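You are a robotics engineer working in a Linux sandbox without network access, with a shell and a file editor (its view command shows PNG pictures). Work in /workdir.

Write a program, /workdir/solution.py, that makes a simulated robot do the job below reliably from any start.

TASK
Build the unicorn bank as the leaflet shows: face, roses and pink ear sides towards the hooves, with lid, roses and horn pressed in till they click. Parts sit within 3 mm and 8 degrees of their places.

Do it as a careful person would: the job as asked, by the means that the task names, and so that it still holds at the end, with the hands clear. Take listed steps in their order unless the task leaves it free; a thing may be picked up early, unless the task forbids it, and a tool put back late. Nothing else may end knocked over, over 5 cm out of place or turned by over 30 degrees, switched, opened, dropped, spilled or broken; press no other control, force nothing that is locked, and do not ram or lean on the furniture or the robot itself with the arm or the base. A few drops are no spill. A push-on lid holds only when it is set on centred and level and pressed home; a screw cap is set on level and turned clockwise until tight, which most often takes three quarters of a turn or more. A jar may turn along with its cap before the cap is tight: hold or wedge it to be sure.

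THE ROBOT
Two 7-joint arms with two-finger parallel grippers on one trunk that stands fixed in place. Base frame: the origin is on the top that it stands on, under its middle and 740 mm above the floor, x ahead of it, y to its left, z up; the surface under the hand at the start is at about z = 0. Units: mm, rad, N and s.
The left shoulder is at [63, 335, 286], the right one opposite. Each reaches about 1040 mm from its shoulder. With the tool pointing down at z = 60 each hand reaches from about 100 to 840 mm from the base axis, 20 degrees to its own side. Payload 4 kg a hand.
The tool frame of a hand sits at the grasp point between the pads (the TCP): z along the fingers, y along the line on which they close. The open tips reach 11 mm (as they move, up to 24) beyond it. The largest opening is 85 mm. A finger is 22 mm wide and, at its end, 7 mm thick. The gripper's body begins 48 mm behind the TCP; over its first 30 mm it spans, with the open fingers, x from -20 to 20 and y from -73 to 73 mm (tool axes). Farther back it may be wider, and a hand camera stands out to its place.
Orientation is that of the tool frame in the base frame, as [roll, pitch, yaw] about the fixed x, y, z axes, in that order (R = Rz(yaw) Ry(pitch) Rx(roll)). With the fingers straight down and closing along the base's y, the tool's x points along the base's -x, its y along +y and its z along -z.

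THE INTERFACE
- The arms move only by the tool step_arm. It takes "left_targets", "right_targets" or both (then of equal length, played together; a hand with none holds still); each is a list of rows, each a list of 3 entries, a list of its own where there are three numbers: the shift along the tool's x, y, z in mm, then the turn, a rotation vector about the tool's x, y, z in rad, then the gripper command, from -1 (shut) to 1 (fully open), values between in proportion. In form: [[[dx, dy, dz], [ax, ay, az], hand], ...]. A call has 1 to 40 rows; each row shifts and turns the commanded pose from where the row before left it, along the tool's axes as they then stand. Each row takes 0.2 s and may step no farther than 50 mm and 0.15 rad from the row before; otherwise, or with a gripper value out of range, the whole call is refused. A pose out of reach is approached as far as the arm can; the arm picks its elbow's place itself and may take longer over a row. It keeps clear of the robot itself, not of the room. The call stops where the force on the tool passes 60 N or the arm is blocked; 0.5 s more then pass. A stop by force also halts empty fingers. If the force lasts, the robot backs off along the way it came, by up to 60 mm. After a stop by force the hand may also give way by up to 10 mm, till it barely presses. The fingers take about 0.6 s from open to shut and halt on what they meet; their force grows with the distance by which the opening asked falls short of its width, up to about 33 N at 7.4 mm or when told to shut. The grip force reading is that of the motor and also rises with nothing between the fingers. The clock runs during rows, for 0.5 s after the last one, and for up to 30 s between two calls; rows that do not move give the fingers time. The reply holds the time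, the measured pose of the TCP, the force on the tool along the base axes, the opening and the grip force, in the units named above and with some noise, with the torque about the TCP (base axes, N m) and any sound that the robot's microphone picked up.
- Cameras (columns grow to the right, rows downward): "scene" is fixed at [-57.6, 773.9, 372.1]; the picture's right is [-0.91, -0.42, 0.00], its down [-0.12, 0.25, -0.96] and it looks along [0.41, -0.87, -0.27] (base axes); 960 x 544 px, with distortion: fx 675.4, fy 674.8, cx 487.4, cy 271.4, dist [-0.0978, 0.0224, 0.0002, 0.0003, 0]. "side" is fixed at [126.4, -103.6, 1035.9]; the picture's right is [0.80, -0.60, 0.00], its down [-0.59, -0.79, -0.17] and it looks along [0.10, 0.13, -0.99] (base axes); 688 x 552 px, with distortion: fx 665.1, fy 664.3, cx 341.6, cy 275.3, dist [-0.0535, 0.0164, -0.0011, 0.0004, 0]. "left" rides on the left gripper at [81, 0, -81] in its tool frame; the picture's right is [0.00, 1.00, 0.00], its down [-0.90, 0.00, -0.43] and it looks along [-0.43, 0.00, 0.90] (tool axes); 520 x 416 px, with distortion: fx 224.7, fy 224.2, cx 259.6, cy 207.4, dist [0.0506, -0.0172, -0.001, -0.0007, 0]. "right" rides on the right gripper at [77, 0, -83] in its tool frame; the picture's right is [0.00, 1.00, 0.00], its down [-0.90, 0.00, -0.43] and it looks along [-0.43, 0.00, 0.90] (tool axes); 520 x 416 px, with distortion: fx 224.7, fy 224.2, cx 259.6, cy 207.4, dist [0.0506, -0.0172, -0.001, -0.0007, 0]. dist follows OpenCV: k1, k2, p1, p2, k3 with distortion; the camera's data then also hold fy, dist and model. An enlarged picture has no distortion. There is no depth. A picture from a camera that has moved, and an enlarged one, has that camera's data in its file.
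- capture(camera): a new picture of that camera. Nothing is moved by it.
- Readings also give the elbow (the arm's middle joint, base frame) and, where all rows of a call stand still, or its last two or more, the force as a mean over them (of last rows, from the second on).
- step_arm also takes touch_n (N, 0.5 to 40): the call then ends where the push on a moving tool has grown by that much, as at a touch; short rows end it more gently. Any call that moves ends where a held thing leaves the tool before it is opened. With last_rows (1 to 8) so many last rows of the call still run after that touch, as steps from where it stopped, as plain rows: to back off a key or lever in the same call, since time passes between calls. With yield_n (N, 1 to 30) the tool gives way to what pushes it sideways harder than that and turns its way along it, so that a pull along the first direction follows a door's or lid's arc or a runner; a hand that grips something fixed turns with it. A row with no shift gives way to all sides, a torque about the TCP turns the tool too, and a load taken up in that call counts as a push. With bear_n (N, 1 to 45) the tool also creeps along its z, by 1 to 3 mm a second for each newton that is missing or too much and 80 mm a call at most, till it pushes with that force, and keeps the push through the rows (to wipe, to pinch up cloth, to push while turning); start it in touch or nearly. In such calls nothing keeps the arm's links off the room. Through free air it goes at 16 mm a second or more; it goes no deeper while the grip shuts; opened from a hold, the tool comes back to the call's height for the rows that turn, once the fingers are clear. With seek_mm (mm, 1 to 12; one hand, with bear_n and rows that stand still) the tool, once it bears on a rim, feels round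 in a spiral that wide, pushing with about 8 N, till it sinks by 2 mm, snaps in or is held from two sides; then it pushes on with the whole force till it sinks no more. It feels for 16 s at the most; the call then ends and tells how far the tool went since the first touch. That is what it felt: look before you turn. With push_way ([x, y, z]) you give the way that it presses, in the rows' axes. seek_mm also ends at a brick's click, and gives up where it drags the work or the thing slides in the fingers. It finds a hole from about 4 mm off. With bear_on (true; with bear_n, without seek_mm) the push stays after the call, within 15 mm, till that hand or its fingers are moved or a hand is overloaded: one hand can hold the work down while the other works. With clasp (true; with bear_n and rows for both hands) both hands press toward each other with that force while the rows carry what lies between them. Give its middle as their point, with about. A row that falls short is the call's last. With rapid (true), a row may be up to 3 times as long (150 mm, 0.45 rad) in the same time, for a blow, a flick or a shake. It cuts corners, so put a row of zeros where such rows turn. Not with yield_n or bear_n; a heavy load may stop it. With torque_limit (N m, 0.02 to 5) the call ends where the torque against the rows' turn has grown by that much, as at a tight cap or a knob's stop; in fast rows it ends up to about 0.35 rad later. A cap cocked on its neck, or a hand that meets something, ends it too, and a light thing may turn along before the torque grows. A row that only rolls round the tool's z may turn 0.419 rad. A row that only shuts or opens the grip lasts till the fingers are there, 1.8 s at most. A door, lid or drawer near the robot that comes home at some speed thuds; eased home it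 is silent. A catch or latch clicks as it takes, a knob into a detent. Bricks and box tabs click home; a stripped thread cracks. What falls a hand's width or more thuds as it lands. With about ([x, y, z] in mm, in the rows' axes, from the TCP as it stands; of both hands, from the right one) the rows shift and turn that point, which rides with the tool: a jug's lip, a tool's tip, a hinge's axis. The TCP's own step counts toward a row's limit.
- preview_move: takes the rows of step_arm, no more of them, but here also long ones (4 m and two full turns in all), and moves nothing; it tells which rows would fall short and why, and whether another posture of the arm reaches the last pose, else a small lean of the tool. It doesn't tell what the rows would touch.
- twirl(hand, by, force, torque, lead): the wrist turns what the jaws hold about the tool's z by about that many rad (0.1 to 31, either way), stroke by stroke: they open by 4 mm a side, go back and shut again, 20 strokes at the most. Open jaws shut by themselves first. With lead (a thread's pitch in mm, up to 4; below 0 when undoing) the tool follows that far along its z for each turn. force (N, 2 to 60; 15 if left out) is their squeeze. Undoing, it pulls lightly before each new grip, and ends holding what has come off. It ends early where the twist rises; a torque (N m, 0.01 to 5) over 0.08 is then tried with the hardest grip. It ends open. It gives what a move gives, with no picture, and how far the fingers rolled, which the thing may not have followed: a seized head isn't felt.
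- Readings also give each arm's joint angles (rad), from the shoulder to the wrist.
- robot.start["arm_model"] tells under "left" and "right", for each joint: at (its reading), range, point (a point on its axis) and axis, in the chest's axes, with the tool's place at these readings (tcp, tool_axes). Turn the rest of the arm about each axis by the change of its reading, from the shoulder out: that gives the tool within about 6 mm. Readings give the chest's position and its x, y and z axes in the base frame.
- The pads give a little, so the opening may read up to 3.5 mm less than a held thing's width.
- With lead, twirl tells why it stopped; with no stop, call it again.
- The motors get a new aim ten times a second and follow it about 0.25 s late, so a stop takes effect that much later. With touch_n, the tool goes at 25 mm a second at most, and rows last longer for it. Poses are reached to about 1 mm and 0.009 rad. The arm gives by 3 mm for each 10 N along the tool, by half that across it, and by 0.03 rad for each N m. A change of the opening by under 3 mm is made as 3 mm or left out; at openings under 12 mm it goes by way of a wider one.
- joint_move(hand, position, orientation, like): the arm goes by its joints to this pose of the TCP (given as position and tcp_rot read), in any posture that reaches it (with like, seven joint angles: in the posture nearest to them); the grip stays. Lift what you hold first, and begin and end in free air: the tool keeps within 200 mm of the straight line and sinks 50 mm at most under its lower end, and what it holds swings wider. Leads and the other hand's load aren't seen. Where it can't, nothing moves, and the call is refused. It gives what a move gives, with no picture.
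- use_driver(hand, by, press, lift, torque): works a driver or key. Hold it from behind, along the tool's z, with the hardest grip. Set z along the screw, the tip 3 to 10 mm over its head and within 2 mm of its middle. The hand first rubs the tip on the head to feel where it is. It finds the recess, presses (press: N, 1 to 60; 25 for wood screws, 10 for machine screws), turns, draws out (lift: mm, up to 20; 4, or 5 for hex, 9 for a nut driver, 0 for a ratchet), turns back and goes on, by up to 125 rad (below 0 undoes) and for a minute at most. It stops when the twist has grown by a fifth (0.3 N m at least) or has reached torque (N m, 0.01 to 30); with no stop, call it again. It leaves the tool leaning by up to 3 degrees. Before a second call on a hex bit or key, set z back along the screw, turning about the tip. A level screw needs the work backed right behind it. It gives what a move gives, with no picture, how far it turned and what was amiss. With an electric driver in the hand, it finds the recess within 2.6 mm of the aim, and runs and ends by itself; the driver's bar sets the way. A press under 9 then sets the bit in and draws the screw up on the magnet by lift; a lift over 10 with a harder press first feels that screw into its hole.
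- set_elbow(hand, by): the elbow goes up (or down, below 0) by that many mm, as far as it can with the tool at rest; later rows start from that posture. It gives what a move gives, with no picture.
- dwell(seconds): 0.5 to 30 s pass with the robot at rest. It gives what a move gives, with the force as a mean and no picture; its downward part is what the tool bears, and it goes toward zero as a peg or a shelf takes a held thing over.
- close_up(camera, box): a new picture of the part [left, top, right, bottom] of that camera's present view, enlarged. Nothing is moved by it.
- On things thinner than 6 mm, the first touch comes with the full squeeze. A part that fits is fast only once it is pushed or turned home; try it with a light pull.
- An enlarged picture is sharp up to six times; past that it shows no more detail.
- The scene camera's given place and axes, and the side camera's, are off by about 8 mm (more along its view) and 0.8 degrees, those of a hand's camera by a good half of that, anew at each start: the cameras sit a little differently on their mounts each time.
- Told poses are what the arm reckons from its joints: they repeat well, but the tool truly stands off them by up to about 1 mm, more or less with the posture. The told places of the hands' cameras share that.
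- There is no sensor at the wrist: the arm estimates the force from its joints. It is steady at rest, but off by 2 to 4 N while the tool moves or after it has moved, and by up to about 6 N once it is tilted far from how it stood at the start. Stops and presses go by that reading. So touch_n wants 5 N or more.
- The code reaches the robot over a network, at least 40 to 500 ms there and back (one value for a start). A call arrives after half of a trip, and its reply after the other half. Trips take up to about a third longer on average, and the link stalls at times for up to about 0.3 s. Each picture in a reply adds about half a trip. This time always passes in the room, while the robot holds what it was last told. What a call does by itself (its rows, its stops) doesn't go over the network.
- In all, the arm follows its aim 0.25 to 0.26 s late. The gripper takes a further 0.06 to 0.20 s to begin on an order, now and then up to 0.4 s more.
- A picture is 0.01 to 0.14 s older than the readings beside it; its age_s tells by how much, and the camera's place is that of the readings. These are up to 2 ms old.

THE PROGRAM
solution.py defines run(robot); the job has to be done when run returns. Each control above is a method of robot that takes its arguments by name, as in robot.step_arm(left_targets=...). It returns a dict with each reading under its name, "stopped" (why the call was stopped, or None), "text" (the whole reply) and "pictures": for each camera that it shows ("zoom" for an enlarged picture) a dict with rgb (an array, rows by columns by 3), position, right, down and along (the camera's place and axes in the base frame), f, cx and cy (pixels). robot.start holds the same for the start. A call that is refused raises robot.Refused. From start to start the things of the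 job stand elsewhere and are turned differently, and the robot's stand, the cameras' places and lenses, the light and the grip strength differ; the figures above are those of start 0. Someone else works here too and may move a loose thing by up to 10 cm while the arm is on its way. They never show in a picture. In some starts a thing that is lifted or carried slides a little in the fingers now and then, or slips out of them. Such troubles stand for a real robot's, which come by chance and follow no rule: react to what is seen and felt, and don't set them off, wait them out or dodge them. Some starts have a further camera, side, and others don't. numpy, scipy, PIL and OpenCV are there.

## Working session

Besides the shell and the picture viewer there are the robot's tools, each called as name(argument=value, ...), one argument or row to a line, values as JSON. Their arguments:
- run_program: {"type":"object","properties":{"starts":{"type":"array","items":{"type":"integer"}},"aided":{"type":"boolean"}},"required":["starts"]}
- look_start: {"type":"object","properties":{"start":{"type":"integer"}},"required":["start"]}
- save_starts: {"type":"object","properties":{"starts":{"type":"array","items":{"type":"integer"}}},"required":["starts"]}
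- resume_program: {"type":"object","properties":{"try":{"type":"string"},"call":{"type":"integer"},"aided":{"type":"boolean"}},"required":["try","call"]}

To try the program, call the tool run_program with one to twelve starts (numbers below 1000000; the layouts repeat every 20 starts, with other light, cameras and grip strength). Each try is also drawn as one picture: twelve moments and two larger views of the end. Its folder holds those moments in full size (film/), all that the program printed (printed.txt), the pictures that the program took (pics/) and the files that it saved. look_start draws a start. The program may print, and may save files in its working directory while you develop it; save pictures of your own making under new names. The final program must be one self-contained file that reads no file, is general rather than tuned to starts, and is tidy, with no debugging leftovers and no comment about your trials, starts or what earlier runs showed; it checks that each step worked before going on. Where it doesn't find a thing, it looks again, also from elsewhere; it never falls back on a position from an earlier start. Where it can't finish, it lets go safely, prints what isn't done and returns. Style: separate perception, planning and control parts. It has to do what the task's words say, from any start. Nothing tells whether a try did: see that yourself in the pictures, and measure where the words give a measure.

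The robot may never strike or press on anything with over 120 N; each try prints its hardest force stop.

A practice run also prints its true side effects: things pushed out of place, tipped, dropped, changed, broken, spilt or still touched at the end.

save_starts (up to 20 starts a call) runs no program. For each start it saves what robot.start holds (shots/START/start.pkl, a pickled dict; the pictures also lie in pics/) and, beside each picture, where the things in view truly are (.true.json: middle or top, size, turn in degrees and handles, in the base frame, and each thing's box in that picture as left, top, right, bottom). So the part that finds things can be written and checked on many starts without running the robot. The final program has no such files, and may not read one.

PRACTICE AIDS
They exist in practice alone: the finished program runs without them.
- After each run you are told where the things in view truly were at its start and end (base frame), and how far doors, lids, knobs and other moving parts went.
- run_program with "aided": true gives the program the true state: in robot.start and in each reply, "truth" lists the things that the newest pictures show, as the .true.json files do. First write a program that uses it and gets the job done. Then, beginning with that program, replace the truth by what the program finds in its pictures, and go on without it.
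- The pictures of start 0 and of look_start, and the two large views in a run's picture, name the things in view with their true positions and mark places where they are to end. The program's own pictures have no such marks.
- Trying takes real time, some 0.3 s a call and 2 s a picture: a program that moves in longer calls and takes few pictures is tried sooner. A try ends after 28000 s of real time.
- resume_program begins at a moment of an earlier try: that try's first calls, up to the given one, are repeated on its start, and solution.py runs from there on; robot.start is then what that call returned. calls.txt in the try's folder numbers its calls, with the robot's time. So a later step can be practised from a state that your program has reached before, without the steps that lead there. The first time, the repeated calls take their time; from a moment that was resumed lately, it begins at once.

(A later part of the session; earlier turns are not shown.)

```bash
cd /workdir && cat src/b_vision.py && sed -n 1,300p src/c_finders.py
```

```text
# ======================================================================================
# Perception: pictures, and fitting a part's outline to their edges
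# ======================================================================================

class Camera:
    """A hand camera: where it rides on the tool, its lens and its colour cast."""

    def __init__(self, picture, tool):
        u, _, vt = np.linalg.svd(np.column_stack([picture[k] for k in ("right", "down", "along")]))
        self.mount = inverse(tool) @ frame(u @ vt, picture["position"])
        self.calibrated = False
        self.lens = picture
        self.size = np.array(picture["rgb"].shape[1::-1])
        colours = picture["rgb"].reshape(-1, 3).astype(np.float32) + 1
        grey = colours[(colours.min(1) > 50) & (colours.min(1) > 0.72 * colours.max(1))]
        cast = np.median(grey / grey.mean(1, keepdims=True), axis=0) if len(grey) else 1
        self.gain = np.float32(1 / cast)

    def box(self, tool, points):
        """The part of the camera's view that holds these points."""
        local = apply(inverse(tool @ self.mount), points)
        flat = local[:, :2] / np.maximum(local[:, 2:], 1)
        r2 = np.minimum((flat ** 2).sum(1, keepdims=True), 2.0)
        k1, k2 = self.lens["dist"][:2]
        pixels = flat * (1 + k1 * r2 + k2 * r2 ** 2) * self.lens["f"]
        pixels += [self.lens["cx"], self.lens["cy"]]
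        middle = (pixels.min(0) + pixels.max(0)) / 2
        half = np.clip(max(np.ptp(pixels, axis=0) / self.size), 1 / 6, 1) * self.size / 2
        middle = np.clip(middle, half, self.size - half)
        return [int(round(v)) for v in np.r_[middle - half, middle + half]]


def hidden(eye, points, pose, boxes):
    """Which points lie behind one of some boxes, given in the frame of that pose."""
    eye = apply(inverse(pose), eye)
    way = (apply(inverse(pose), points) - eye)[..., None, :]
    way = np.where(np.abs(way) < 1e-9, 1e-9, way)
    boxes = np.array(boxes)
    a, b = (boxes[:, 0] - eye) / way, (boxes[:, 1] - eye) / way
    enter, leave = np.minimum(a, b).max(-1), np.maximum(a, b).min(-1)
    return ((enter < leave) & (enter < 1) & (leave > 0)).any(-1)


class View:
    """An enlarged, undistorted picture, taken at a tool pose, and the boxes that may block it."""

    def __init__(self, picture, camera, tool, blockers):
        self.rgb = cv2.GaussianBlur(picture["rgb"].astype(np.float32) * camera.gain, (0, 0), 0.6)
        self.grey = self.rgb.mean(2)
        self.focal = float(picture["f"])
        self.centre = np.array([picture["cx"], picture["cy"]], float)
        self.size = np.array(self.grey.shape[::-1])
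        self.camera, self.tool = camera, tool
        self.blockers = self.in_sight(blockers, 0.5)

    def in_sight(self, blockers, margin):
        kept = [(pose, [box + [[-margin], [margin]] for box in boxes if self.may_show(pose, box)])
                for pose, boxes in blockers]
        return [(pose, boxes) for pose, boxes in kept if boxes]

    def past(self, blockers, margin):
        """The same view, with more things that block it."""
        view = copy.copy(self)
        view.blockers = self.blockers + self.in_sight(blockers, margin)
        return view

    @property
    def pose(self):
        return self.tool @ self.camera.mount

    @property
    def eye(self):
        return self.pose[:3, 3]

    def project(self, points):
        local = apply(inverse(self.pose), points)
        return local[..., :2] / np.maximum(local[..., 2:], 1) * self.focal + self.centre

    def scale(self, point):
        """Pixels per mm at that point."""
        return self.focal / max(apply(inverse(self.pose), point)[2], 1)

    def rays(self, pixels):
        flat = (np.asarray(pixels, float) - self.centre) / self.focal
        return np.concatenate([flat, np.ones_like(flat[..., :1])], -1) @ self.pose[:3, :3].T

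    def on_plane(self, pixels, point, normal=Z):
        rays = self.rays(pixels)
        reach = np.dot(point - self.eye, normal) / np.minimum(rays @ normal, -0.05)
        return self.eye + rays * reach[..., None]

    def at_height(self, pixels, height):
        return self.on_plane(pixels, Z * height)

    def holds(self, pixels, border=2):
        return np.all((pixels > border) & (pixels < self.size - 1 - border), axis=-1)

    def sample(self, pixels, image=None):
        pixels = np.ascontiguousarray(pixels, np.float32)
        return cv2.remap(self.rgb if image is None else image, pixels, None, cv2.INTER_LINEAR,
                         borderMode=cv2.BORDER_REPLICATE)

    def may_show(self, pose, box):
        pixels = self.project(apply(pose, grid(*np.transpose(box))))
        return np.all((pixels.max(0) > 0) & (pixels.min(0) < self.size))

    def sees(self, points):
        """Which points lie in the picture and are not hidden."""
        seen = self.holds(self.project(points))
        for pose, boxes in self.blockers:
            seen[seen] = ~hidden(self.eye, points[seen], pose, boxes)
        return seen


def tint(rgb, colour):
    """How clearly each pixel has that colour: above 1 it counts as that colour."""
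    red, green, blue = np.moveaxis(rgb, -1, 0)
    total = red + green + blue + 25
    if colour == "blue":
        return np.minimum((blue - red) / 0.20, (green - red + 0.06 * total) / 0.08) / total
    if colour == "pink":
        return np.minimum((0.5 * (red + blue) - green) / 0.085, (red - blue) / 0.02) / total
    if colour == "wood":
        warm = (red - blue) / total
        return np.minimum(warm / 0.07, (0.075 - (0.5 * (red + blue) - green) / total) / 0.04)
    return np.minimum((red - blue) / 0.37, (green - blue) / 0.2) / (red + blue + 16)  # also gold


Contour = namedtuple("Contour", "points normals kind")
Contour.__doc__ = """Points of a part's outline in its own frame, their outward normals in a
picture, and what lies inside: 'dark', 'light', 'any' or a colour."""


def contour(view, pose, loop, kind, spacing=1.0, inward=False):
    """Spread points along a closed loop of the part."""
    corners = view.project(apply(pose, loop))
    sides, flat = np.roll(loop, -1, 0) - loop, np.roll(corners, -1, 0) - corners
    counts = np.maximum(1, (norm(sides) / spacing).astype(int))
    side = np.repeat(np.arange(len(loop)), counts)
    share = (np.arange(len(side)) - np.repeat(np.cumsum(counts) - counts, counts) + 0.5)
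    points = loop[side] + sides[side] * (share / counts[side])[:, None]
    winding = np.sign(np.sum(corners[:, 0] * flat[:, 1] - corners[:, 1] * flat[:, 0]))
    normals = unit(flat[:, ::-1] * [1, -1])[side] * winding * (-1 if inward else 1)
    return Contour(points, normals, kind)


def only(outline, keep):
    return Contour(outline.points[keep], outline.normals[keep], outline.kind)


def silhouette(view, pose, solid, kind, spacing=1.0):
    """The outline of a convex solid that is given by points."""
    pixels = view.project(apply(pose, solid)).astype(np.float32)
    return contour(view, pose, solid[cv2.convexHull(pixels, returnPoints=False)[:, 0]],
                   kind, spacing)


def covered(view, pose, points, solid, margin=0.0):
    """Which points of the part fall within the picture of a convex solid of it."""
    hull = cv2.convexHull(view.project(apply(pose, solid)).astype(np.float32))[:, 0]
    sides = np.roll(hull, -1, 0) - hull
    outward = unit(sides[:, ::-1] * [1, -1])
    beyond = view.project(apply(pose, points)) @ outward.T - np.sum(hull * outward, 1)
    return beyond.max(1) < margin * view.scale(pose[:3, 3])


def squeezed(pose, way, share):
    """The pose of a soft part that is pressed to a share of its width along some way."""
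    return frame((np.eye(3) + (share - 1) * np.outer(way, way)) @ pose[:3, :3], pose[:3, 3])


def find_edges(view, pixels, outline, reach):
    """The offset (px) of the best edge along each normal, and whether there is one."""
    offsets = np.arange(-reach - 3, reach + 3.01, 0.5)
    colours = view.sample(pixels[:, None] + offsets[:, None] * outline.normals[:, None])
    slope = (colours[:, 2:] - colours[:, :-2])[:, 3:-3]
    inside, outside = colours[:, :-8], colours[:, 8:]
    level = np.maximum(inside.mean(2), outside.mean(2)) + 20
    if outline.kind in ("dark", "light"):
        strength = slope.mean(2) * (1 if outline.kind == "dark" else -1)
    else:
        strength = norm(slope) / np.sqrt(3)
    weight = 1 - 0.4 * np.minimum(np.abs(offsets[4:-4]) / reach, 1) ** 2
    if outline.kind == "wood":
        weight = weight * (tint(inside, "wood") > 0.8)
    elif outline.kind not in ("dark", "light", "any"):
        within, without = tint(inside, outline.kind), tint(outside, outline.kind)
        weight = weight * ((within > 0.8) & (without < np.maximum(1.0, 0.6 * within)))
    middle = strength[:, 1:-1]
    peak = (middle >= strength[:, :-2]) & (middle >= strength[:, 2:])
    rating = middle * peak * np.broadcast_to(weight, strength.shape)[:, 1:-1]
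    best, row = rating.argmax(1) + 1, np.arange(len(pixels))
    before, at, after = (strength[row, best + k] for k in (-1, 0, 1))
    fraction = 0.5 * (before - after) / np.minimum(before - 2 * at + after, -1e-6)
    found = rating[row, best - 1] > 0.018 * level[row, best]
    return offsets[4:-4][best] + 0.5 * np.clip(fraction, -1, 1), found


Fit = namedtuple("Fit", "pose support")
Fit.__doc__ = "A part's pose, and the share of its visible outline that lies on edges."

FREE = np.array([20, 20, 20, 0.3, 0.3, 0.3])            # how far a fit may stray
STANDING = np.array([20, 20, 0.02, 1e-4, 1e-4, 0.3])
SLIDING = np.array([3, 3, 0.02, 1e-4, 1e-4, 0.01])
LEVEL = np.array([20, 20, 20, 1e-3, 1e-3, 0.3])
UNTURNED = np.array([20, 20, 0.02, 1e-4, 1e-4, 0.003])
IN_SLOT = np.array([20, 0.01, 20, 0.003, 0.3, 0.003])


def match_outline(model, pose, views, reach, way):
    """For every visible outline point: its distance to an edge (px), and how that changes as
    the part shifts, turns, and spreads along some way."""
    misses, slopes, scales, count, total = [], [], [], 0, 0
    for view in views:
        scale = view.scale(pose[:3, 3])
        for outline in model(view, pose):
            total += len(outline.points)
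            outline = only(outline, view.sees(apply(pose, outline.points)))
            if not len(outline.points):
                continue
            points = apply(pose, outline.points)
            pixels = view.project(points)
            offset, found = find_edges(view, pixels, outline, max(1.5, round(reach * scale)))
            count += len(points)
            axes = view.pose[:3, :3]
            flat = (pixels - view.centre) / view.focal
            normal = np.c_[outline.normals, -np.sum(outline.normals * flat, 1)] @ axes.T
            normal *= view.focal / np.maximum((points - view.eye) @ axes[:, 2], 1)[:, None]
            arms = points - pose[:3, 3]
            slopes.append(np.c_[normal, np.cross(arms, normal), (arms @ way) * (normal @ way)][found])
            misses.append(offset[found])
            scales.append(np.full(found.sum(), scale))
    if not count:
        return np.zeros(0), np.zeros((0, 7)), np.zeros(0), 0
    return (np.concatenate(misses), np.vstack(slopes), np.concatenate(scales),
            max(count, total / 2, 30))


def fit_outline(model, guess, views, reaches=(2, 1, 0.6, 0.6), freedom=FREE, axes=np.eye(3),
                squeeze=None):
    """Move a part's model until its outline lies on the pictures' edges.

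    Edges are sought within each reach in turn.  The freedom counts along the given axes;
    along their y, a soft part is thought to be pressed to the share given as squeeze.
    """
    pose, share, way = guess, squeeze or 1.0, axes[:, 1]
    basis = block_diag(axes, axes, 1)
    stiffness = basis @ np.diag(np.r_[freedom, 0.02 if squeeze else 1e-6] ** -2.0) @ basis.T
    for reach in reaches:
        misses, slopes, scales, count = match_outline(model, squeezed(pose, way, share), views,
                                                      reach, way)
        if len(misses) < 12:
            return Fit(pose, 0.0)
        strayed, change = np.r_[difference(guess, pose), share - (squeeze or 1)], np.zeros(7)
        for tolerance in (0.6, 0.35, 0.2, 0.2):
            spread = np.maximum(0.4, tolerance * reach * scales)
            weights = 1 / (spread ** 2 + (misses - slopes @ change) ** 2) ** 2 * spread ** 2
            change = np.linalg.solve((slopes.T * weights) @ slopes + stiffness,
                                     slopes.T @ (weights * misses) - stiffness @ strayed)
        pose, share = nudged(pose, change[:6]), share * (1 + change[6])
    close = np.abs(misses - slopes @ change) < np.maximum(0.8, 0.2 * scales)
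    return Fit(pose, close.sum() / count)


def best_fit(fits):
    return max(fits, key=lambda fit: fit.support, default=Fit(np.eye(4), 0.0))


# ======================================================================================
# Perception: the parts' outlines, and finding each part
# ======================================================================================

Blob = namedtuple("Blob", "pixel place area mask")


def blobs(view, mask, height, least, most):
    """The patches of a mask whose area, seen at that height, lies in a range (mm2)."""
    count, labels, stats, centres = cv2.connectedComponentsWithStats(mask.astype(np.uint8))
    found = []
    for index in range(1, count):
        place = view.at_height(centres[index], height)
        ray = view.rays(centres[index])
        area = stats[index, cv2.CC_STAT_AREA] / view.scale(place) ** 2 / norm(ray)
        if least <= area <= most:
            found.append(Blob(centres[index], place, area, labels == index))
    return found


def disc_kernel(diameter):
    size = max(3, int(diameter) | 1)
    return cv2.getStructuringElement(cv2.MORPH_ELLIPSE, (size, size))


def unblocked(view, mask, height):
    """The part of a mask through which the view reaches down to that height."""
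    mask = mask.astype(np.uint8)
    mask[rows, columns] = view.sees(view.at_height(np.c_[columns, rows], height))
    return mask


def colour_mask(view, colour, gap, height):
    """The pixels of a colour that may belong to a thing at that height; gaps (mm) are closed."""
    scale = view.scale(view.at_height(view.size / 2, height))
    return cv2.morphologyEx(unblocked(view, tint(view.rgb, colour) > 1, height), cv2.MORPH_CLOSE,
                            disc_kernel(min(gap * scale, 41)))


# ---- cup -----------------------------------------------------------------------------

HOOF_SOLIDS = [solid_of([(0, HOOF_RADIUS), (HOOF_HEIGHT, HOOF_RADIUS)]) + hoof for hoof in HOOVES]
FOOT_SOLID = solid_of([(0, CUP_FOOT), (FOOT_HEIGHT, CUP_FOOT)], 96)


def foot_outline(view, pose):
    foot = silhouette(view, pose, FOOT_SOLID, "light", 3)
    foot = only(foot, ~np.any([covered(view, pose, foot.points, hoof, 2) for hoof in HOOF_SOLIDS],
                              axis=0))
    return [foot] + [silhouette(view, pose, hoof, "pink", 2) for hoof in HOOF_SOLIDS]


def cup_outline(view, pose):
    rim = solid_of([(CUP_HEIGHT - 2, CUP_OUTER), (CUP_HEIGHT, CUP_OUTER)], 96)
    return foot_outline(view, pose) + [silhouette(view, pose, rim, "any", 3)]


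def sleeved_outline(view, pose):
    """The cup with the sleeve on it: what shows of its foot, and the sleeve's rim."""
    wall = SLEEVE_SOLID + SLEEVE_SEAT * Z
    rim = circle(SLEEVE_OUTER, SLEEVE_SEAT * Z, 120)
    return [only(part, ~covered(view, pose, part.points, wall, 2))
            for part in foot_outline(view, pose)] + [contour(view, pose, rim, "any", 3)]


def hoof_pairs(view):
    """Cup poses that would explain two pink patches as its hooves."""
    patches = blobs(view, colour_mask(view, "pink", 3, 0), HOOF_HEIGHT / 2, 200, 900)
    for a, b in itertools.permutations(patches, 2):
        if abs(norm(b.place - a.place) - norm(HOOVES[1] - HOOVES[0])) < 7:
            along = b.place - a.place
            pose = level_frame((a.place + b.place) * [0.5, 0.5, 0], np.arctan2(along[1], along[0]))
            yield pose @ frame(place=-HOOVES.mean(0))


def find_cup(view, model):
    loose = STANDING if view.camera.calibrated else STANDING + [0, 0, 5, 0.01, 0.01, 0]
    return best_fit(fit_outline(model, guess, [view], (6, 4, 2, 1, 1), loose)
                    for guess in hoof_pairs(view))


# ---- sleeve --------------------------------------------------------------------------

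SLEEVE_SOLID = solid_of([(-SLEEVE_HEIGHT, SLEEVE_OUTER), (0, SLEEVE_OUTER)], 120)
CLEAR_LEAD = 0.6


def rim_outline(view, pose):
    return [contour(view, pose, circle(SLEEVE_OUTER, count=120), "light", 3),
            contour(view, pose, circle(SLEEVE_INNER, count=120), "light", 3, inward=True)]


def sleeve_outline(view, pose):
    wall = silhouette(view, pose, SLEEVE_SOLID, "any", 4)
    return rim_outline(view, pose) + [only(wall, wall.points[:, 2] < -1)]


def find_sleeve(view, cup):
    """Look for the sleeve's bright rim as a ring in the plane where it stands."""
    height, step = SLEEVE_HEIGHT + 6, 1.5
    corners = view.at_height(grid((0, view.size[0]), (0, view.size[1])), height)[:, :2]
    low = np.maximum(corners.min(0), view.eye[:2] - 450)
    high = np.minimum(corners.max(0), view.eye[:2] + 450)
    xs, ys = np.meshgrid(*(np.arange(a, b, step) for a, b in zip(low, high)))
    plane = np.dstack([xs, ys, np.full_like(xs, height)])
    pixels = view.project(plane)
    white = view.sample(pixels, view.rgb.min(2))
    ridge = cv2.morphologyEx(white, cv2.MORPH_TOPHAT, disc_kernel(7 / step)) / (white + 20)
    ridge = np.minimum(ridge, 0.12) * view.holds(pixels)
    span = np.arange(-38, 39) * step
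    radius = np.hypot(*np.meshgrid(span, span)) - (SLEEVE_OUTER + SLEEVE_INNER) / 2
    ring = np.exp(-(radius / 2.5) ** 2) - 0.3 * np.exp(-(radius / 8) ** 2)
    votes = cv2.filter2D(ridge.astype(np.float32), -1, ring, borderType=cv2.BORDER_CONSTANT)
    if cup is not None:
        votes[norm(plane[..., :2] - cup[:2, 3]) < 60] = 0
    fits = []
    for _ in range(3):
        place = plane.reshape(-1, 3)[votes.argmax()]
        votes[norm(plane - place) < 15] = 0
        freedom = np.array([10, 10, 3, 0.05, 0.05, 1e-3])
        fits.append(fit_outline(rim_outline, frame(place=place), [view],
                                (6, 5, 4, 3, 2, 1, 1), freedom))
    return best_fit(fits)


def find_face(views, pose, within=np.pi):
    """Turn the sleeve's pose, by so much at most, till -y runs between the pink cheeks.

    Returns it with the lead that it has over other turns, or with None if no cheek shows.
    """
    angles = np.arange(360) * DEG
    around = np.c_[np.sin(angles), -np.cos(angles), np.zeros(360)]
    wall = around * SLEEVE_OUTER - Z * (CHEEK_DEPTH + np.linspace(-2.5, 2.5, 5))[:, None, None]
    wall, outward = apply(pose, wall), around @ pose[:3, :3].T
    pink, weight = np.zeros(360), np.zeros(360)
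    for view in views:
        facing = np.sum(unit(view.eye - wall[2]) * outward, 1)
        facing = facing * (facing > 0.1) * view.sees(wall[2])
        pink += facing * (tint(view.sample(view.project(wall)), "pink") > 0.8).mean(0)
        weight += facing
    evidence = np.where(weight > 0, 2 * pink / np.maximum(weight, 1e-9) - 1, 0)
    cheek = np.exp(-(wrap(angles[:, None] - angles) / (7 * DEG)) ** 2)
    cheek = cheek @ evidence / cheek[0].sum()
    offset = int(round(CHEEK_ANGLE / DEG))
    pair = np.array([np.roll(cheek, offset), np.roll(cheek, -offset)])
    scores = (pair + 2 * np.maximum(pair, 0)).sum(0) - 9 * (np.abs(wrap(angles)) > within)
    best = scores.argmax()
    lead = scores[best] - scores[np.abs(wrap(angles - angles[best])) > 6 * DEG].max()
    return pose @ level_frame((0, 0, 0), angles[best]), lead if pair[:, best].max() > 0.2 else None


# ---- lid -----------------------------------------------------------------------------

MANE_BOX = MANE_FOOT + MANE_SIZE * [(-0.5, -0.5, 0), (0.5, 0.5, 1)] + [[-1], [1]]


def part_box(name):
    """A box round a part that stands in the lid, in the lid's frame."""
    half, height = ((13, 3), 42) if name in EAR_SLOTS else \
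        ((11, 11), 18 if name in ROSE_HOLES else 60)
    return SEATS[name] + [(-half[0], -half[1], -1), (*half, height)]


def lid_model(filled=()):
    """The outline of the lid when the named parts already stand in it."""
    loops = [circle(HOLE_RADIUS, SEATS[name], 24) for name in (*ROSE_HOLES, *HORN_HOLE)]
    loops += [rectangle(SEATS[name], *SLOT_SIZE) for name in EAR_SLOTS]
    loops.append(rectangle(COIN_SLOT, *COIN_SLOT_SIZE))
    boxes = [MANE_BOX] + [part_box(name) for name in filled]

    def outline(view, pose):
        parts = [contour(view, pose, loop, "dark") for loop in loops]
        parts.append(contour(view, pose, circle(LID_RADIUS, count=96), "light", 3))
        return [only(part, ~hidden(view.eye, apply(pose, part.points), pose, boxes))
                for part in parts]
    return outline


def find_lid(view, plane):
    """Look for the pattern of the lid's holes, on about the x-y plane of the given pose."""
    white = view.rgb.min(2)
    scale = view.scale(view.on_plane(view.size / 2, plane[:3, 3], plane[:3, 2]))
    face = cv2.morphologyEx(view.grey, cv2.MORPH_CLOSE, disc_kernel(9 * scale))
    plain = cv2.morphologyEx(white, cv2.MORPH_CLOSE, disc_kernel(9 * scale)) > 0.75 * face
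    count, _, stats, centres = cv2.connectedComponentsWithStats(
        ((view.grey < 0.68 * face) & plain).astype(np.uint8))
    areas = stats[1:, cv2.CC_STAT_AREA] / scale ** 2
    pixels = centres[1:][(areas > 7) & (areas < 90)][:150]
    if len(pixels) < 5:
        return best_fit([])
    spots = apply(inverse(plane), view.on_plane(pixels, plane[:3, 3], plane[:3, 2])) @ [1, 1j, 0]
    seats = np.array(list(SEATS.values()))
    pattern, guesses = seats @ [1, 1j, 0], []
    for i, j in itertools.combinations(range(len(pattern)), 2):
        ratio = (spots[None] - spots[:, None]) / (pattern[j] - pattern[i])
        a, b = np.nonzero(np.abs(np.abs(ratio) - 1) < 0.14)
        expected = spots[a, None] + ratio[a, b, None] * (pattern - pattern[i])
        gaps = np.abs(expected[..., None] - spots)
        costs = np.minimum(gaps.min(2), 3.5).sum(1)
        guesses += [(costs[k], ratio[a[k], b[k]], expected[k], gaps[k]) for k in costs.argsort()[:2]]
    fits, tried = [], []
    for _, ratio, expected, gaps in sorted(guesses, key=lambda guess: guess[0]):
        matched = gaps.min(1) < 3.5
        if matched.sum() < 5 or any(np.abs(expected - old).max() < 8 for old in tried):
            continue
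        tried.append(expected)
        origin = expected[0] - ratio * pattern[0]
        guess = plane @ level_frame((origin.real, origin.imag, 0), np.angle(ratio))
        seen = pixels[gaps.argmin(1)[matched]]
        change = least_squares(lambda x: np.r_[
            (view.project(apply(nudged(guess, x), seats[matched])) - seen).ravel(), x[3:5] * 4],
            np.zeros(6), x_scale=FREE).x
        fits.append(fit_outline(lid_model(), nudged(guess, change), [view], (2, 1.5, 1, 0.6)))
        if len(fits) == 4 or fits[-1].support > 0.7:
            break
    return best_fit(fits)


def calibrate(camera, sightings, height):
    """Correct a camera's mount so that (view, lid's pose in it) pairs agree.

    The lid's height may be known.  Returns its pose, or None where the pairs do not agree.
    """
    scatter = np.array([0.3, 0.3, 0.35, 0.002, 0.002, 0.001])

    def misfit(x):
        correction, lid = nudged(np.eye(4), x[:6]), nudged(sightings[0][1], x[6:])
        errors = [difference(lid, view.pose @ correction @ inverse(view.pose) @ seen) / scatter
                  for view, seen in sightings]
        return np.concatenate(errors + [x[:6] / [4, 4, 5, 0.008, 0.008, 0.008],
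                                        [(lid[2, 3] - height) / 0.4 if height else 0]])

    solution = least_squares(misfit, np.zeros(12), x_scale=np.r_[FREE, FREE]).x
    if np.abs(misfit(solution)).max() > 4:
        return None
    camera.mount, camera.calibrated = camera.mount @ nudged(np.eye(4), solution[:6]), True
    return nudged(sightings[0][1], solution[6:])


# ---- roses and horn ------------------------------------------------------------------

def peg_outlines(view, pose, colour, body, rims, cover):
    """The outline of a coloured, turned body on a wooden peg; cover hides a part of it."""
    eye, peg_solid = apply(inverse(pose), view.eye), solid_of(PEG, 24)
    peg = silhouette(view, pose, peg_solid, "wood", 0.7)
    peg = only(peg, peg.points[:, 2] < -0.7)
    outer = silhouette(view, pose, body, colour, 0.7)
    if eye[2] < 0:
        outer = only(outer, ~covered(view, pose, outer.points, peg_solid, 0.7))
    else:
        peg = only(peg, ~covered(view, pose, peg.points, body, 0.7))
    if cover is not None:
        outer = only(outer, ~covered(view, pose, outer.points, cover, 1.0))
        peg = peg if eye[2] < 0 else only(peg, ~covered(view, pose, peg.points, cover, 1.0))
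    outlines, rise = [outer, peg], unit(eye)[2]
    for (height, radius), (least, most) in rims:
        if least < rise < most:
            rim = contour(view, pose, circle(radius, Z * height, 48), "any", 1.2)
            outlines.append(only(rim, rim.points[:, :2] @ unit(eye[:2]) > 0.35 * radius))
    return outlines


DISC_SOLID, PETAL_SOLID, HORN_SOLID = (solid_of(profile, 48)
                                       for profile in (ROSE_DISC, ROSE_PETALS, HORN_BODY))


def peg_model(name):
    if name == "horn":
        return lambda view, pose: peg_outlines(view, pose, "yellow", HORN_SOLID,
                                               [(HORN_BODY[0], (-0.95, -0.1))], None)
    rims = [(ROSE_DISC[0], (-0.95, -0.1)), (ROSE_DISC[1], (-0.3, 0.45))]
    return lambda view, pose: peg_outlines(view, pose, name, DISC_SOLID, rims, PETAL_SOLID)


def overlap(view, pose, solids, mask):
    """How well a mask agrees with the picture of some convex solids (1 at best)."""
    drawn = np.zeros(mask.shape, np.uint8)
    for solid in solids:
        hull = cv2.convexHull(view.project(apply(pose, solid)).astype(np.float32))
        cv2.fillConvexPoly(drawn, np.rint(hull).astype(np.int32), 1)
    return (mask & (drawn > 0)).sum() / max((mask | (drawn > 0)).sum(), 1)


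def long_axis(view, blob):
    """The blob's length, and its direction from its broad end to its narrow one."""
    points = view.at_height(np.argwhere(blob.mask)[:, ::-1], blob.place[2])
    points -= points.mean(0)
    way = np.linalg.eigh(points.T @ points)[1][:, -1]
    along = points @ way
    return np.ptp(along), way * np.sign(np.mean(along ** 3))


def peg_colour(name):
    return ("yellow", 6) if name in ("yellow", "horn") else (name, 1.5)


def peg_blobs(view, name, floor):
    """The patches that have the colour and size of that rose or of the horn, on some floor."""
    mask = colour_mask(view, *peg_colour(name), floor + 4)
```

```bash
cd /workdir && sed -n 300,610p src/c_finders.py; cat dev/h1.py dev/x13.py dev/x14.py
```

```text
    mask = colour_mask(view, *peg_colour(name), floor + 4)
    found = blobs(view, mask, floor + 14, *((350, 1600) if name == "horn" else (150, 620)))
    return [blob for blob in found if (long_axis(view, blob)[0] > 38) == (name == "horn")]


def fit_peg_part(view, name, blob):
    """The pose of the rose or horn that best explains a patch of its colour."""
    if name == "horn":
        way = long_axis(view, blob)[1]
        axes = [turn(Z * yaw) @ way + Z * rise for yaw in (-0.1, 0, 0.1) for rise in (-0.2, 0.15)]
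        solids, middle = [HORN_SOLID], 21.0
    else:
        axes = [heading(yaw * DEG) + Z * rise for rise, step in ((0.05, 15), (1, 30))
                for yaw in range(0, 360, step)] + [Z, -Z]
        solids, middle = [DISC_SOLID, PETAL_SOLID], 7.5
    model, freedom = peg_model(name), np.array([4, 4, 4, 0.1, 0.1, 0.1])
    fits = [Fit(axis_frame(blob.place - middle * unit(axis), axis), 0) for axis in axes]
    for reaches, kept in (((2.5, 1.8, 1.2), 6), ((2, 1.2, 0.8, 0.6), 1)):
        fits = [fit_outline(model, fit.pose, [view], reaches, freedom) for fit in fits]
        fits.sort(key=lambda fit: -fit.support * overlap(view, fit.pose, solids, blob.mask) ** 2)
        fits = fits[:kept]
    return fits[0]


def colour_share(view, name, pose):
    """How much of a rose or the horn at that pose shows in its colour."""
    points = apply(pose, solid_of([(3, 6), (8, 6), (13, 4)] if name != "horn" else
                                  [(16, 6), (26, 4), (36, 2), (46, 1)], 12))
    colours = view.sample(view.project(points)[None])[0][view.sees(points)]
    return np.sum(tint(colours, peg_colour(name)[0]) > 0.8) / max(len(colours), 12)


# ---- ears ----------------------------------------------------------------------------

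EAR_SOLID = np.vstack([mirrored(EAR_OUTLINE, side * EAR_THICKNESS / 2) for side in (-1, 1)])
TAB_SOLID = grid(np.array([-0.5, 0.5]) * EAR_TAB[0], np.array([-0.5, 0.5]) * EAR_THICKNESS,
                 (-EAR_TAB[1], 0))


EAR_FACE = [(EAR_TAB[0] / 2, -EAR_TAB[1]), (EAR_TAB[0] / 2, 0), *EAR_OUTLINE]


def ear_model(lowest):
    """The outline of an ear that is hidden below that height of its own.

    Of a whole one only the near face counts, since its edges may be as dark as the table.
    """
    def outline(view, pose):
        facing = unit(apply(inverse(pose), view.eye))[1]
        if lowest < 0 and abs(facing) > 0.3:
            face = mirrored(EAR_FACE, np.sign(facing) * EAR_THICKNESS / 2)
            parts = [contour(view, pose, face, "any")]
        else:
            parts = [silhouette(view, pose, solid, "any") for solid in (EAR_SOLID, TAB_SOLID)]
            parts = [only(part, ~covered(view, pose, part.points, other, 0.7))
                     for part, other in zip(parts, (TAB_SOLID, EAR_SOLID))]
        if facing < -0.15:
            parts.append(contour(view, pose, mirrored(EAR_PINK, -EAR_THICKNESS / 2), "pink"))
        return [only(part, part.points[:, 2] > lowest) for part in parts]
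    return outline


def ear_front(pose):
    """The direction from which an ear is best seen: its pink side, unless that faces down."""
    return unit(pose[:3, 1] * (1 if pose[2, 1] > 0.3 else -1) + Z)


def pink_agrees(view, pose):
    """Whether an ear at that pose is pink just if its pink side faces the camera."""
    facing = unit(apply(inverse(pose), view.eye))[1]
    points = apply(pose, grid((-5, 0, 5), (-EAR_THICKNESS / 2,), (8, 12, 16, 20)))
    pink = np.mean(tint(view.sample(view.project(points)[None]), "pink") > 0.8)
    return pink < 0.15 if facing > 0 else pink > 0.5 or facing > -0.2


def find_standing_ear(view, guess, freedom=FREE):
    """Look for an ear near a guess at which its pink side shows."""
    middle = apply(guess, (0, -EAR_THICKNESS / 2, 16.5))
    mask = colour_mask(view, "pink", 1, middle[2])
    rays = [view.rays(blob.pixel) for blob in blobs(view, mask, middle[2], 60, 600)]
    normal = guess[:3, 1]
    shifts = [view.eye + ray * ((middle - view.eye) @ normal) / (ray @ normal) - middle
              for ray in rays]
    fits = [fit_outline(ear_model(1), shifted(guess, shift), [view], (2.5, 1.5, 1, 0.6), freedom,
                        guess[:3, :3]) for shift in shifts + [np.zeros(3)] if norm(shift) < 12]
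    return best_fit(fit for fit in fits if pink_agrees(view, fit.pose))


def ear_blobs(view):
    """The patches of white, with or without pink in them, that may be an ear; likeliest first."""
    scale = view.scale(view.at_height(view.size / 2, 0))
    pink = colour_mask(view, "pink", 1, 12)
    white = np.where(tint(view.rgb, "wood") > 1.2, 0.8, 1).astype(np.float32) * view.rgb.min(2)
    ground = cv2.morphologyEx(white, cv2.MORPH_OPEN, np.ones((int(36 * scale) | 1,) * 2))
    ground = np.maximum(ground, cv2.medianBlur(white.clip(0, 255).astype(np.uint8),
                                               min(int(70 * scale) | 1, 255)))
    found = []
    for contrast in (1.5, 1.3, 1.15):
        mask = unblocked(view, (white > contrast * ground) | (pink > 0), 12)
        mask = cv2.morphologyEx(mask, cv2.MORPH_CLOSE, disc_kernel(2.5 * scale))
        for blob in blobs(view, mask, 12, 110, 1300):
            place = blob.place
            if (22 < long_axis(view, blob)[0] < 62 and 60 < place[0] < 620 and abs(place[1]) < 600
                    and all(norm(place - other.place) > 4 for other in found)):
                found.append(blob)
    return found


def ear_likeness(view, pose):
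    """How much of the outline of an ear at that pose has white within it and darker without."""
    parts = [part for part in ear_model(-np.inf)(view, pose) if part.kind != "pink"]
    points = apply(pose, np.vstack([part.points for part in parts]))
    across = 1.3 * view.scale(pose[:3, 3]) * np.vstack([part.normals for part in parts])
    within, without = view.sample(view.project(points) + [-across, across])
    return np.mean(view.sees(points) & (tint(within, "wood") < 1.3)
                   & (within.min(1) > 1.12 * without.min(1)))


def best_ear(views, guesses, rate):
    """Fit an ear from many guesses, and the better ones more finely.

    Each fit counts for rate(fit), and for much less where it is pink on the wrong side.
    """
    fits = [Fit(guess, 0.0) for guess in guesses]
    for reaches, kept in (((4, 3, 2), 6), ((2.5, 1.8, 1.2, 0.8, 0.6), 1)):
        fits = [fit_outline(ear_model(-np.inf), fit.pose, views, reaches,
                            np.array([5, 5, 5, 0.15, 0.15, 0.15])) for fit in fits]
        fits = [Fit(fit.pose, rate(fit) * 0.4 ** sum(not pink_agrees(view, fit.pose)
                                                     for view in views)) for fit in fits]
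        fits = sorted(fits, key=lambda fit: -fit.support)[:kept]
    return best_fit(fits)


def find_fallen_ear(view):
    """Look from above for an ear that lies on a face, stands on an edge or its tab, or leans."""
    guesses = []
    for blob in ear_blobs(view)[:4]:
        way = long_axis(view, blob)[1]
        for pitch, roll in grid((-90, 90, 0), range(0, 360, 45)) * DEG:
            middle = level_frame(view.at_height(blob.pixel, 12 if pitch else 26),
                                 np.arctan2(way[1], way[0]))
            guesses.append(middle @ frame(turn(Y * pitch)) @ level_frame(-14 * Z, roll))
    return best_ear([view], guesses, lambda fit: np.sqrt(fit.support) * ear_likeness(view, fit.pose))


def ear_ratings(view, poses):
    """For many poses of an ear: how much the picture changes across its outline, and is pink."""
    face = contour(view, poses[0], mirrored(EAR_FACE, 0), "any", 3).points
    pixels, within = (view.project(carried(poses, as_spheres(points))[..., :3])
                      for points in (face, mirrored(EAR_PINK, 0) * [0.7, 1, 1]))
    along = unit(np.roll(pixels, -1, 1) - np.roll(pixels, 1, 1))
    across = 2.5 * view.scale(poses[0, :3, 3]) * along[..., ::-1] * [1, -1]
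    steps = norm(view.sample(pixels + across) - view.sample(pixels - across))
    return np.tanh(steps / 40).mean(1) + 0.5 * (tint(view.sample(within), "pink") > 0.8).mean(1)


def refit_fallen_ear(views, guess):
    """Settle what a first view leaves open, given a second one.

    That is how far off the ear is and how it leans or, if it was seen edge on, which way round
    it stands.
    """
    middle, foot = guess @ frame(place=14 * Z), frame(place=-14 * Z)
    way = unit(views[0].eye - middle[:3, 3])
    if abs(way @ guess[:3, 1]) > 0.4:
        guesses = [shifted(middle, way * depth) @ frame(turn(X * lean * DEG)) @ foot
                   for lean, depth in grid((0, -12, 12), (0, -3, 3, -7, 7))]
    else:
        shifts = grid(range(-9, 36, 3), range(-9, 10, 3)) @ [way, np.cross(way, guess[:3, 1])]
        poses = np.array([[shifted(middle, shift) for shift in shifts] @ frame(turn(Y * spin)) @ foot
                          for spin in np.arange(0, 360, 12) * DEG])
        ratings = np.array([ear_ratings(views[1], some) for some in poses])
        guesses = [poses[spin, ratings[spin].argmax()] @ level_frame((0, 0, 0), flip)
                   for spin in ratings.max(1).argsort()[-12:] for flip in (0, np.pi)]
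    return best_ear(views, guesses,
                    lambda fit: fit.support * (apply(fit.pose, EAR_SOLID)[:, 2].min() > -4))


# ---- parts in the fingers, and in their places -----------------------------------------

def model_of(name, whole):
    """A part's outline; an ear's tab is left out unless it is to be whole."""
    if name in EAR_SLOTS:
        return ear_model(-np.inf if whole else 1)
    return sleeve_outline if name == "sleeve" else lid_model() if name == "lid" else peg_model(name)


def fit_held(view, name, guess, opening):
    """Fit a part that may have slid in the fingers, and that they may press out of shape.

    A small part does not show how far off it is, since its width gives way, and an ear, which
    faces the camera, does not show how it leans.
    """
    model, closing = model_of(name, True), view.tool[:3, 1]
    squeeze = {"lid": opening / MANE_SIZE[0], "rose": 0.96, "horn": 0.98,
               "ear": 0.9}.get(kind_of(name))
    outward = np.cross(guess[:3, 2], closing) if is_turned(name) else guess[:3, 3] - view.eye
    across = unit(np.cross(closing, outward))
    axes = np.column_stack([across, closing, np.cross(across, closing)])
    lean = 0.03 if name in EAR_SLOTS else 1
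    freedom = FREE * [1, 1, 1 if name in ("sleeve", "lid") else 0.004, lean, lean, 1]
    pads = view.tool @ frame(place=15 * Z)
    fit = Fit(guess, 0.0)
    for slide, tilt in grid((0, -3, 3, -6, 6), (0, -0.2 * lean, 0.2 * lean)):
        if fit.support < 0.75:
            start = shifted(pads @ frame(turn(Y * tilt)) @ inverse(pads) @ guess, slide * across)
            fit = best_fit([fit, fit_outline(model, start, [view], (3, 2, 1.5, 1, 0.6, 0.6),
                                             freedom, axes, squeeze)])
    pose = spun_like(fit.pose, guess) if is_turned(name) or name == "sleeve" else fit.pose
    if name == "sleeve":
        faced, lead = find_face([view], pose, 25 * DEG)
        if lead and lead > CLEAR_LEAD:
            pose = faced
    return Fit(pose, fit.support)


def seen_in_seat(view, name, seat):
    """The pose at which a part shows in its seat, or None if it doesn't sit there."""
    if is_turned(name):
        return seat if colour_share(view, name, seat) > 0.7 else None
    if name == "sleeve":
        fit = fit_outline(rim_outline, seat, [view], (3, 2, 1, 0.6), LEVEL)
    elif name == "lid":
        fit = find_lid(view, seat)
    else:
        fit = find_standing_ear(view, seat, IN_SLOT)
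    error = difference(seat, fit.pose)
    sits = fit.support > 0.4 and norm(error[:3]) < 2.8 and norm(error[3:]) < 7 * DEG
    return fit.pose if sits else None


# ---- boards and leaflet --------------------------------------------------------------

MAP_STEP = 3.0
MAP = np.dstack([*np.meshgrid(np.arange(-150, 850, MAP_STEP), np.arange(-600, 750, MAP_STEP),
                              indexing="ij"), np.zeros((334, 450))])


def map_of(view, height):
    """A view's colours on a map of the table at that height, and where it has any."""
    points = MAP + Z * height
    return view.sample(view.project(points)), view.sees(points)


def best_box(evidence, size, yaws):
    """The level pose of the box that holds the most evidence on the map, and its mean."""
    best = (-np.inf, None)
    for yaw in yaws:
        warp = cv2.getRotationMatrix2D(np.array(evidence.shape[::-1]) / 2, -yaw / DEG, 1)
        turned = cv2.warpAffine(evidence.astype(np.float32), warp, evidence.shape[::-1])
        means = cv2.blur(turned, tuple(int(side / MAP_STEP) | 1 for side in size[::-1]),
                         borderType=cv2.BORDER_CONSTANT)
        _, mean, _, spot = cv2.minMaxLoc(means)
        column, row = cv2.invertAffineTransform(warp) @ [*spot, 1]
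        if mean > best[0]:
            best = mean, level_frame(MAP[0, 0] + MAP_STEP * np.array([row, column, 0]), yaw)
    return best[::-1]


def board_outline(view, pose):
    solid = np.vstack([rectangle(Z * height, BOARD_SIZE, BOARD_SIZE) for height in (0, BOARD_TOP)])
    return [silhouette(view, pose, solid, "wood", 5)]


def hole_contrast(views, board):
    """How dark the places are where this board would have its rack holes."""
    contrasts = []
    for view in views:
        near = apply(board, RACK_HOLES[:, None] + grid(range(-8, 9, 2), range(-8, 9, 2), (0,)))
        grey = view.sample(view.project(near), view.grey)
        seen = view.sees(near).all(1) & (np.median(tint(view.sample(view.project(near)), "wood"),
                                                   axis=1) > 1)
        contrasts.append(seen * (1 - grey.min(1) / np.median(grey, axis=1)))
    return np.median(np.max(contrasts, axis=0))


def find_boards(views):
    """The poses of the plain board and of the one with the racks, by name."""
    wood, bare = np.zeros((2, *MAP.shape[:2]), bool)
    for view in views:
        colours, seen = map_of(view, BOARD_TOP)
        wood |= seen & (tint(colours, "wood") > 1.2)
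        bare |= seen & (np.ptp(colours, axis=2) < 0.2 * colours.max(2))
    evidence, boards = np.where(wood, 1.0, -0.4 * bare), []
    for _ in range(2):
        guess, mean = best_box(evidence, (BOARD_SIZE, BOARD_SIZE), np.arange(-45, 45, 3) * DEG)
        if mean > 0.25:
            boards.append(fit_outline(board_outline, guess, views, (12, 8, 5, 3), STANDING).pose)
            evidence[np.abs(apply(inverse(guess), MAP)).max(2) < BOARD_SIZE / 2 + 10] = -1
    turned = [(board @ level_frame((0, 0, 0), quarter * np.pi / 2), index)
              for index, board in enumerate(boards) for quarter in range(4)]
    contrasts = [hole_contrast(views, board) for board, _ in turned]
    if max(contrasts, default=0) < 0.2:
        return {}
    rack, index = turned[np.argmax(contrasts)]
    return {"rack": rack, **{"board": board for board in boards[:index] + boards[index + 1:]}}


def find_leaflet(views):
    """The pose of the leaflet's lower edge: a long step from the table to white, or None."""
    edge = np.zeros(MAP.shape[:2], bool)
    for view in views:
        colours, seen = map_of(view, 0)
        near, far = np.roll(colours, 2, 0), np.roll(colours, -1, 0)
        edge |= (np.roll(seen, 2, 0) & np.roll(seen, -1, 0) & (far.min(2) > 1.15 * near.max(2))
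                 & (near.min(2) > 30) & (MAP[..., 0] < 660))
    pose, mean = best_box(edge, (6, LEAFLET_WIDTH), np.arange(-30, 30.5) * DEG)
    return pose @ level_frame((0, 0, 0), -np.pi / 2) if mean > 0.4 else None
import pickle,time,traceback,functools
np.set_printoptions(precision=2,suppress=True,linewidth=170)
def pp(T): return f'{T[:3,3].round(1)} yaw {np.degrees(yaw_of(T)):.1f} tilt {np.degrees(angle_between(T[:3,2],Z)):.1f}'
TRUTH=[];HELD=[];LOG=[];N=[0];B=[None];T0=time.time();OUT=open('trace.txt','w')
def say(*a): print(f'{N[0]:4d}',*a,file=OUT,flush=True)
_print=print
def print(*a,**k):
    if 'file' in k or str(a[0]).startswith(('Not done','The uni')) or '.py' in str(a[0]): _print(*a,**k)
    if 'file' not in k: say('!!',*a)
_call=Rig.call
def call(self,control,**k):
    try: r=_call(self,control,**k)
    except Refusal as e: say('   refused',str(e)[:70]);raise
    N[0]+=1
    if r.get('truth') and r.get('pictures'): TRUTH.append((N[0],r['truth']['things'] if isinstance(r['truth'],dict) else r['truth']))
    extra=[l[:250] for l in r['text'].split('\n') if not l.startswith(('time','left_','right_','chest','stops so','left joints','right joints','truth','head pan'))]
    if control!='close_up' and extra: say('   #',control,[e.replace('the force on the tool changed by as much as was asked','TOUCH')[:(40 if 'as much as' in e else 250)] for e in extra])
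    return r
Rig.call=call
_pic=Hand.picture
def pic(self,box,of=None):
    v=_pic(self,box,of);LOG.append((N[0],self.side,self.camera.mount,v.blockers,self.pose,self.opening,self.camera.calibrated));return v
Hand.picture=pic
ROUTE=[None];ROUTED=[]
_rt=routes_to
def routes_to(*a):
    ROUTE[0]=(a[0].arm.__dict__,[tuple(s) for s in a[0].solids],a[0].spheres,a[1:6],[tuple(s) for s in a[6]])
    return _rt(*a)
def state():
    b=B[0];return dict(n=N[0],poses={k:v.copy() for k,v in b.room.poses.items()},built=list(b.room.built),clicked=set(b.clicked),done=set(b.done),fallen=set(b.scout.fallen),parked=[h.side for h in b.scout.parked],hands=[(h.camera.mount,h.camera.calibrated,h.aim,h.asked,h.held,h.grip,h.hover,h.posture,None if h.span is None else tuple(h.span)) for h in b.rig.hands])
STATES=[]
def wrapm(cls,name,after=None,before=None):
    f=getattr(cls,name)
    @functools.wraps(f)
    def g(self,*a,**k):
        if before: before(self,*a,**k)
        try: r=f(self,*a,**k)
        except OutOfReach:
            if name=='travel' and len(ROUTED)<4: ROUTED.append(1);pickle.dump(ROUTE[0],open(f'route{N[0]}.pkl','wb'))
            raise
        if after: after(r,self,*a,**k)
        return r
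    setattr(cls,name,g)
def mark(label): return lambda self,*a,**k:(STATES.append((label,state())),say(label,*[getattr(x,'side',x) for x in a if isinstance(x,(str,Hand,list))],f'[{time.time()-T0:.0f}s]'))
for m in('advance','pick','lay_down','set_in','check','press'): wrapm(Builder,m,before=mark(m))
wrapm(Hand,'travel')
wrapm(Scout,'survey',before=mark('survey'))
wrapm(Scout,'read',after=lambda r,s,v:say('read',len(v),'; '.join(f'{k} {s.room.poses[k][:3,3].round().astype(int)}'+(f' {np.degrees(yaw_of(s.room.poses[k])):.0f}' if k in('cup','rack','lid') else '') for k in sorted(r))))
wrapm(Scout,'accept',before=lambda s,n,f,l:say(' fit',n,pp(f.pose),f.pose[:3,2] if is_turned(n) else '',round(f.support,2),terr(n,f.pose) if TRUTH else ''))
_cf=Scout.confirm
def cf(s,h,n):
    p=s.room.poses[n];g=inverse(p)@raised(h.aim,-HOVER);say(' grasp',g[:3,3]+g[:3,2]*23,'point',g[:3,2],'cam',g[:3,0],'tilt',round(np.degrees(angle_between(h.aim[:3,2],-Z))))
    _cf(s,h,n);say(' confirm',difference(p,s.room.poses[n])[:3])
Scout.confirm=cf
_sq=squeezed;SH=[1]
def squeezed(p,w,s): SH[0]=s;return _sq(p,w,s)
_fh=fit_held
def fit_held(view,name,guess,op):
    HELD.append((N[0],name,guess));tool=view.tool;f=_fh(view,name,guess,op);d=difference(inverse(tool)@guess,inverse(tool)@f.pose);say(' held',name,d[:3],np.degrees(d[3:]).round(1),f'op {op} sh {SH[0]:.2f}',round(f.support,2));return f
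_ss=seen_in_seat
def seen_in_seat(view,name,seat):
    p=_ss(view,name,seat);say(' seated',name,None if p is None else colour_share(view,name,seat) if is_turned(name) else (difference(seat,p)[:3],np.degrees(difference(seat,p)[3:])));return p
def ax(t): c=unit(t[:3,1]*[1,1,0]);return np.array([np.cross(c,Z),c,Z])
wrapm(Builder,'peck',after=lambda r,s,h,t,d:say(' peck',r,'depth',round(d,1),'off',(ax(t)@difference(t,h.pose)[:3]).round(1),'open',h.opening))
def tn(name): return {'rose':'peg rose','ear':'foam ear','lid':'maned','sleeve':'face sleeve','horn':'horn','cup':'bank cup'}[kind_of(name)]
def terr(name,pose):
    if not TRUTH: return None
    c=apply(pose,{'rose':(0,0,2.5),'horn':(0,0,24.25),'ear':(0,0,13.75),'lid':(0,0,5.6),'sleeve':(0,0,-42.5),'cup':(0,-8,45)}[kind_of(name)])
    d=[np.array(t['centre'])-c for _,T in TRUTH[-2:] for t in T if tn(name) in t['name'] and 'rack' not in t['name'] and 'block' not in t['name']]
    return min(d,key=norm).round(1) if d else None
def ins(s,h,t,d):
    a,b=terr(h.held,h.pose@h.grip),terr('lid',s.room.poses['lid']) if 'lid' in s.room.built else terr('cup',s.room.poses['cup'])
    say(' insert slant',round(np.degrees(angle_between(t[:3,2],-Z))),*([] if a is None or b is None else ['true-est part',(ax(t)@a).round(1),'bank',(ax(t)@b).round(1)]))
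wrapm(Builder,'insert',before=ins)
wrapm(Builder,'sound',after=lambda r,s,h,t,d:say(' sounded',round(r[2,3]-t[2,3],1)))
wrapm(Hand,'leave',before=lambda h:h.hover is not None and h.hover-h.aim[2,3]>3 and say(' leave',h.side,'open',h.opening,h.reading('finger_force'),'tips',round(h.pose[2,3]+h.pose[2,2]*fingertip(h.opening),1),h.force))
for fn in('building_grasps','shifting_grasps'):
    def mk(f,fn):
        def g(*a):
            t=time.time();r=f(*a);say(' ',fn,None if r is None else (len(r[1]),round(float(min(r[1])),1),r.span.wide),f'{time.time()-t:.1f}s');return r
        return g
    globals()[fn]=mk(globals()[fn],fn)
_init=Builder.__init__
RESUME=None
def init(self,robot):
    if RESUME:
        run_dir,n=RESUME;s=int(run_dir.split('start')[1]);now=dict(robot.start)
        class R: start=pickle.load(open(f'/workdir/runs/{run_dir}/start.pkl','rb'))
        _init(self,R);self.rig.robot=robot;self.rig.readings.update(now);pickle.dump(R.start,open('start.pkl','wb'))
        st=[x for _,x in pickle.load(open(f'/workdir/runs/{run_dir}/states.pkl','rb')) if x['n']==n][0];N[0]=n
        self.room.poses,self.room.built,self.clicked,self.done,self.scout.fallen=st['poses'],st['built'],st['clicked'],st['done'],st['fallen']
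        self.scout.parked={h for h in self.rig.hands if h.side in st['parked']}
        for h,x in zip(self.rig.hands,st['hands']): h.camera.mount,h.camera.calibrated,h.aim,h.asked,h.held,h.grip,h.hover=x[:7];h.span=Span(*x[8]) if len(x)>8 and x[8] else SPANS[kind_of(h.held)] if h.held else None
    else:
        _init(self,robot);pickle.dump({k:v for k,v in robot.start.items()},open('start.pkl','wb'))
    B[0]=self
Builder.__init__=init
_run=run
def run(robot):
    try: _run(robot)
    except Exception: print(traceback.format_exc()[-500:])
    finally:
        STATES.append(('end',state()));pickle.dump(LOG,open('log.pkl','wb'));pickle.dump((TRUTH,HELD),open('truth.pkl','wb'));pickle.dump(STATES,open('states.pkl','wb'));say('end',f'[{time.time()-T0:.0f}s]')
DROP=['left ear','right ear']
RNG=[None];LEAN=[-20,-10,0,10,20]
_fol=Hand.follow
def follow(self,route,goal):
    if self.held in DROP:
        DROP.remove(self.held)
        RNG[0]=RNG[0] or np.random.default_rng(int(abs(self.pose[0,3])*1000))
        a=self.posture;far=distance(self.arm.place(route[0])[0],self.pose);f=min(1,RNG[0].uniform(10,130)/max(far,1))
        self.swing_to(a+(route[0]-a)*f)
        if LEAN: self.move(self.aim@frame(turn(X*RNG[0].choice(LEAN)*DEG)))
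        say('DROP',self.held,(self.pose@self.grip)[:3,3].round())
        o=self.asked;self.set_opening(self.opening+14);self.rest(3);self.set_opening(o)
        raise Trouble('dropped')
    return _fol(self,route,goal)
Hand.follow=follow
SKIP=[*ROSE_HOLES,'horn'];ATTEMPTS=7
for n in SKIP: SMALL_PARTS.remove(n)
_build=Builder.build
def build(self):
    self.done|=set(SKIP);_build(self)
Builder.build=build
```

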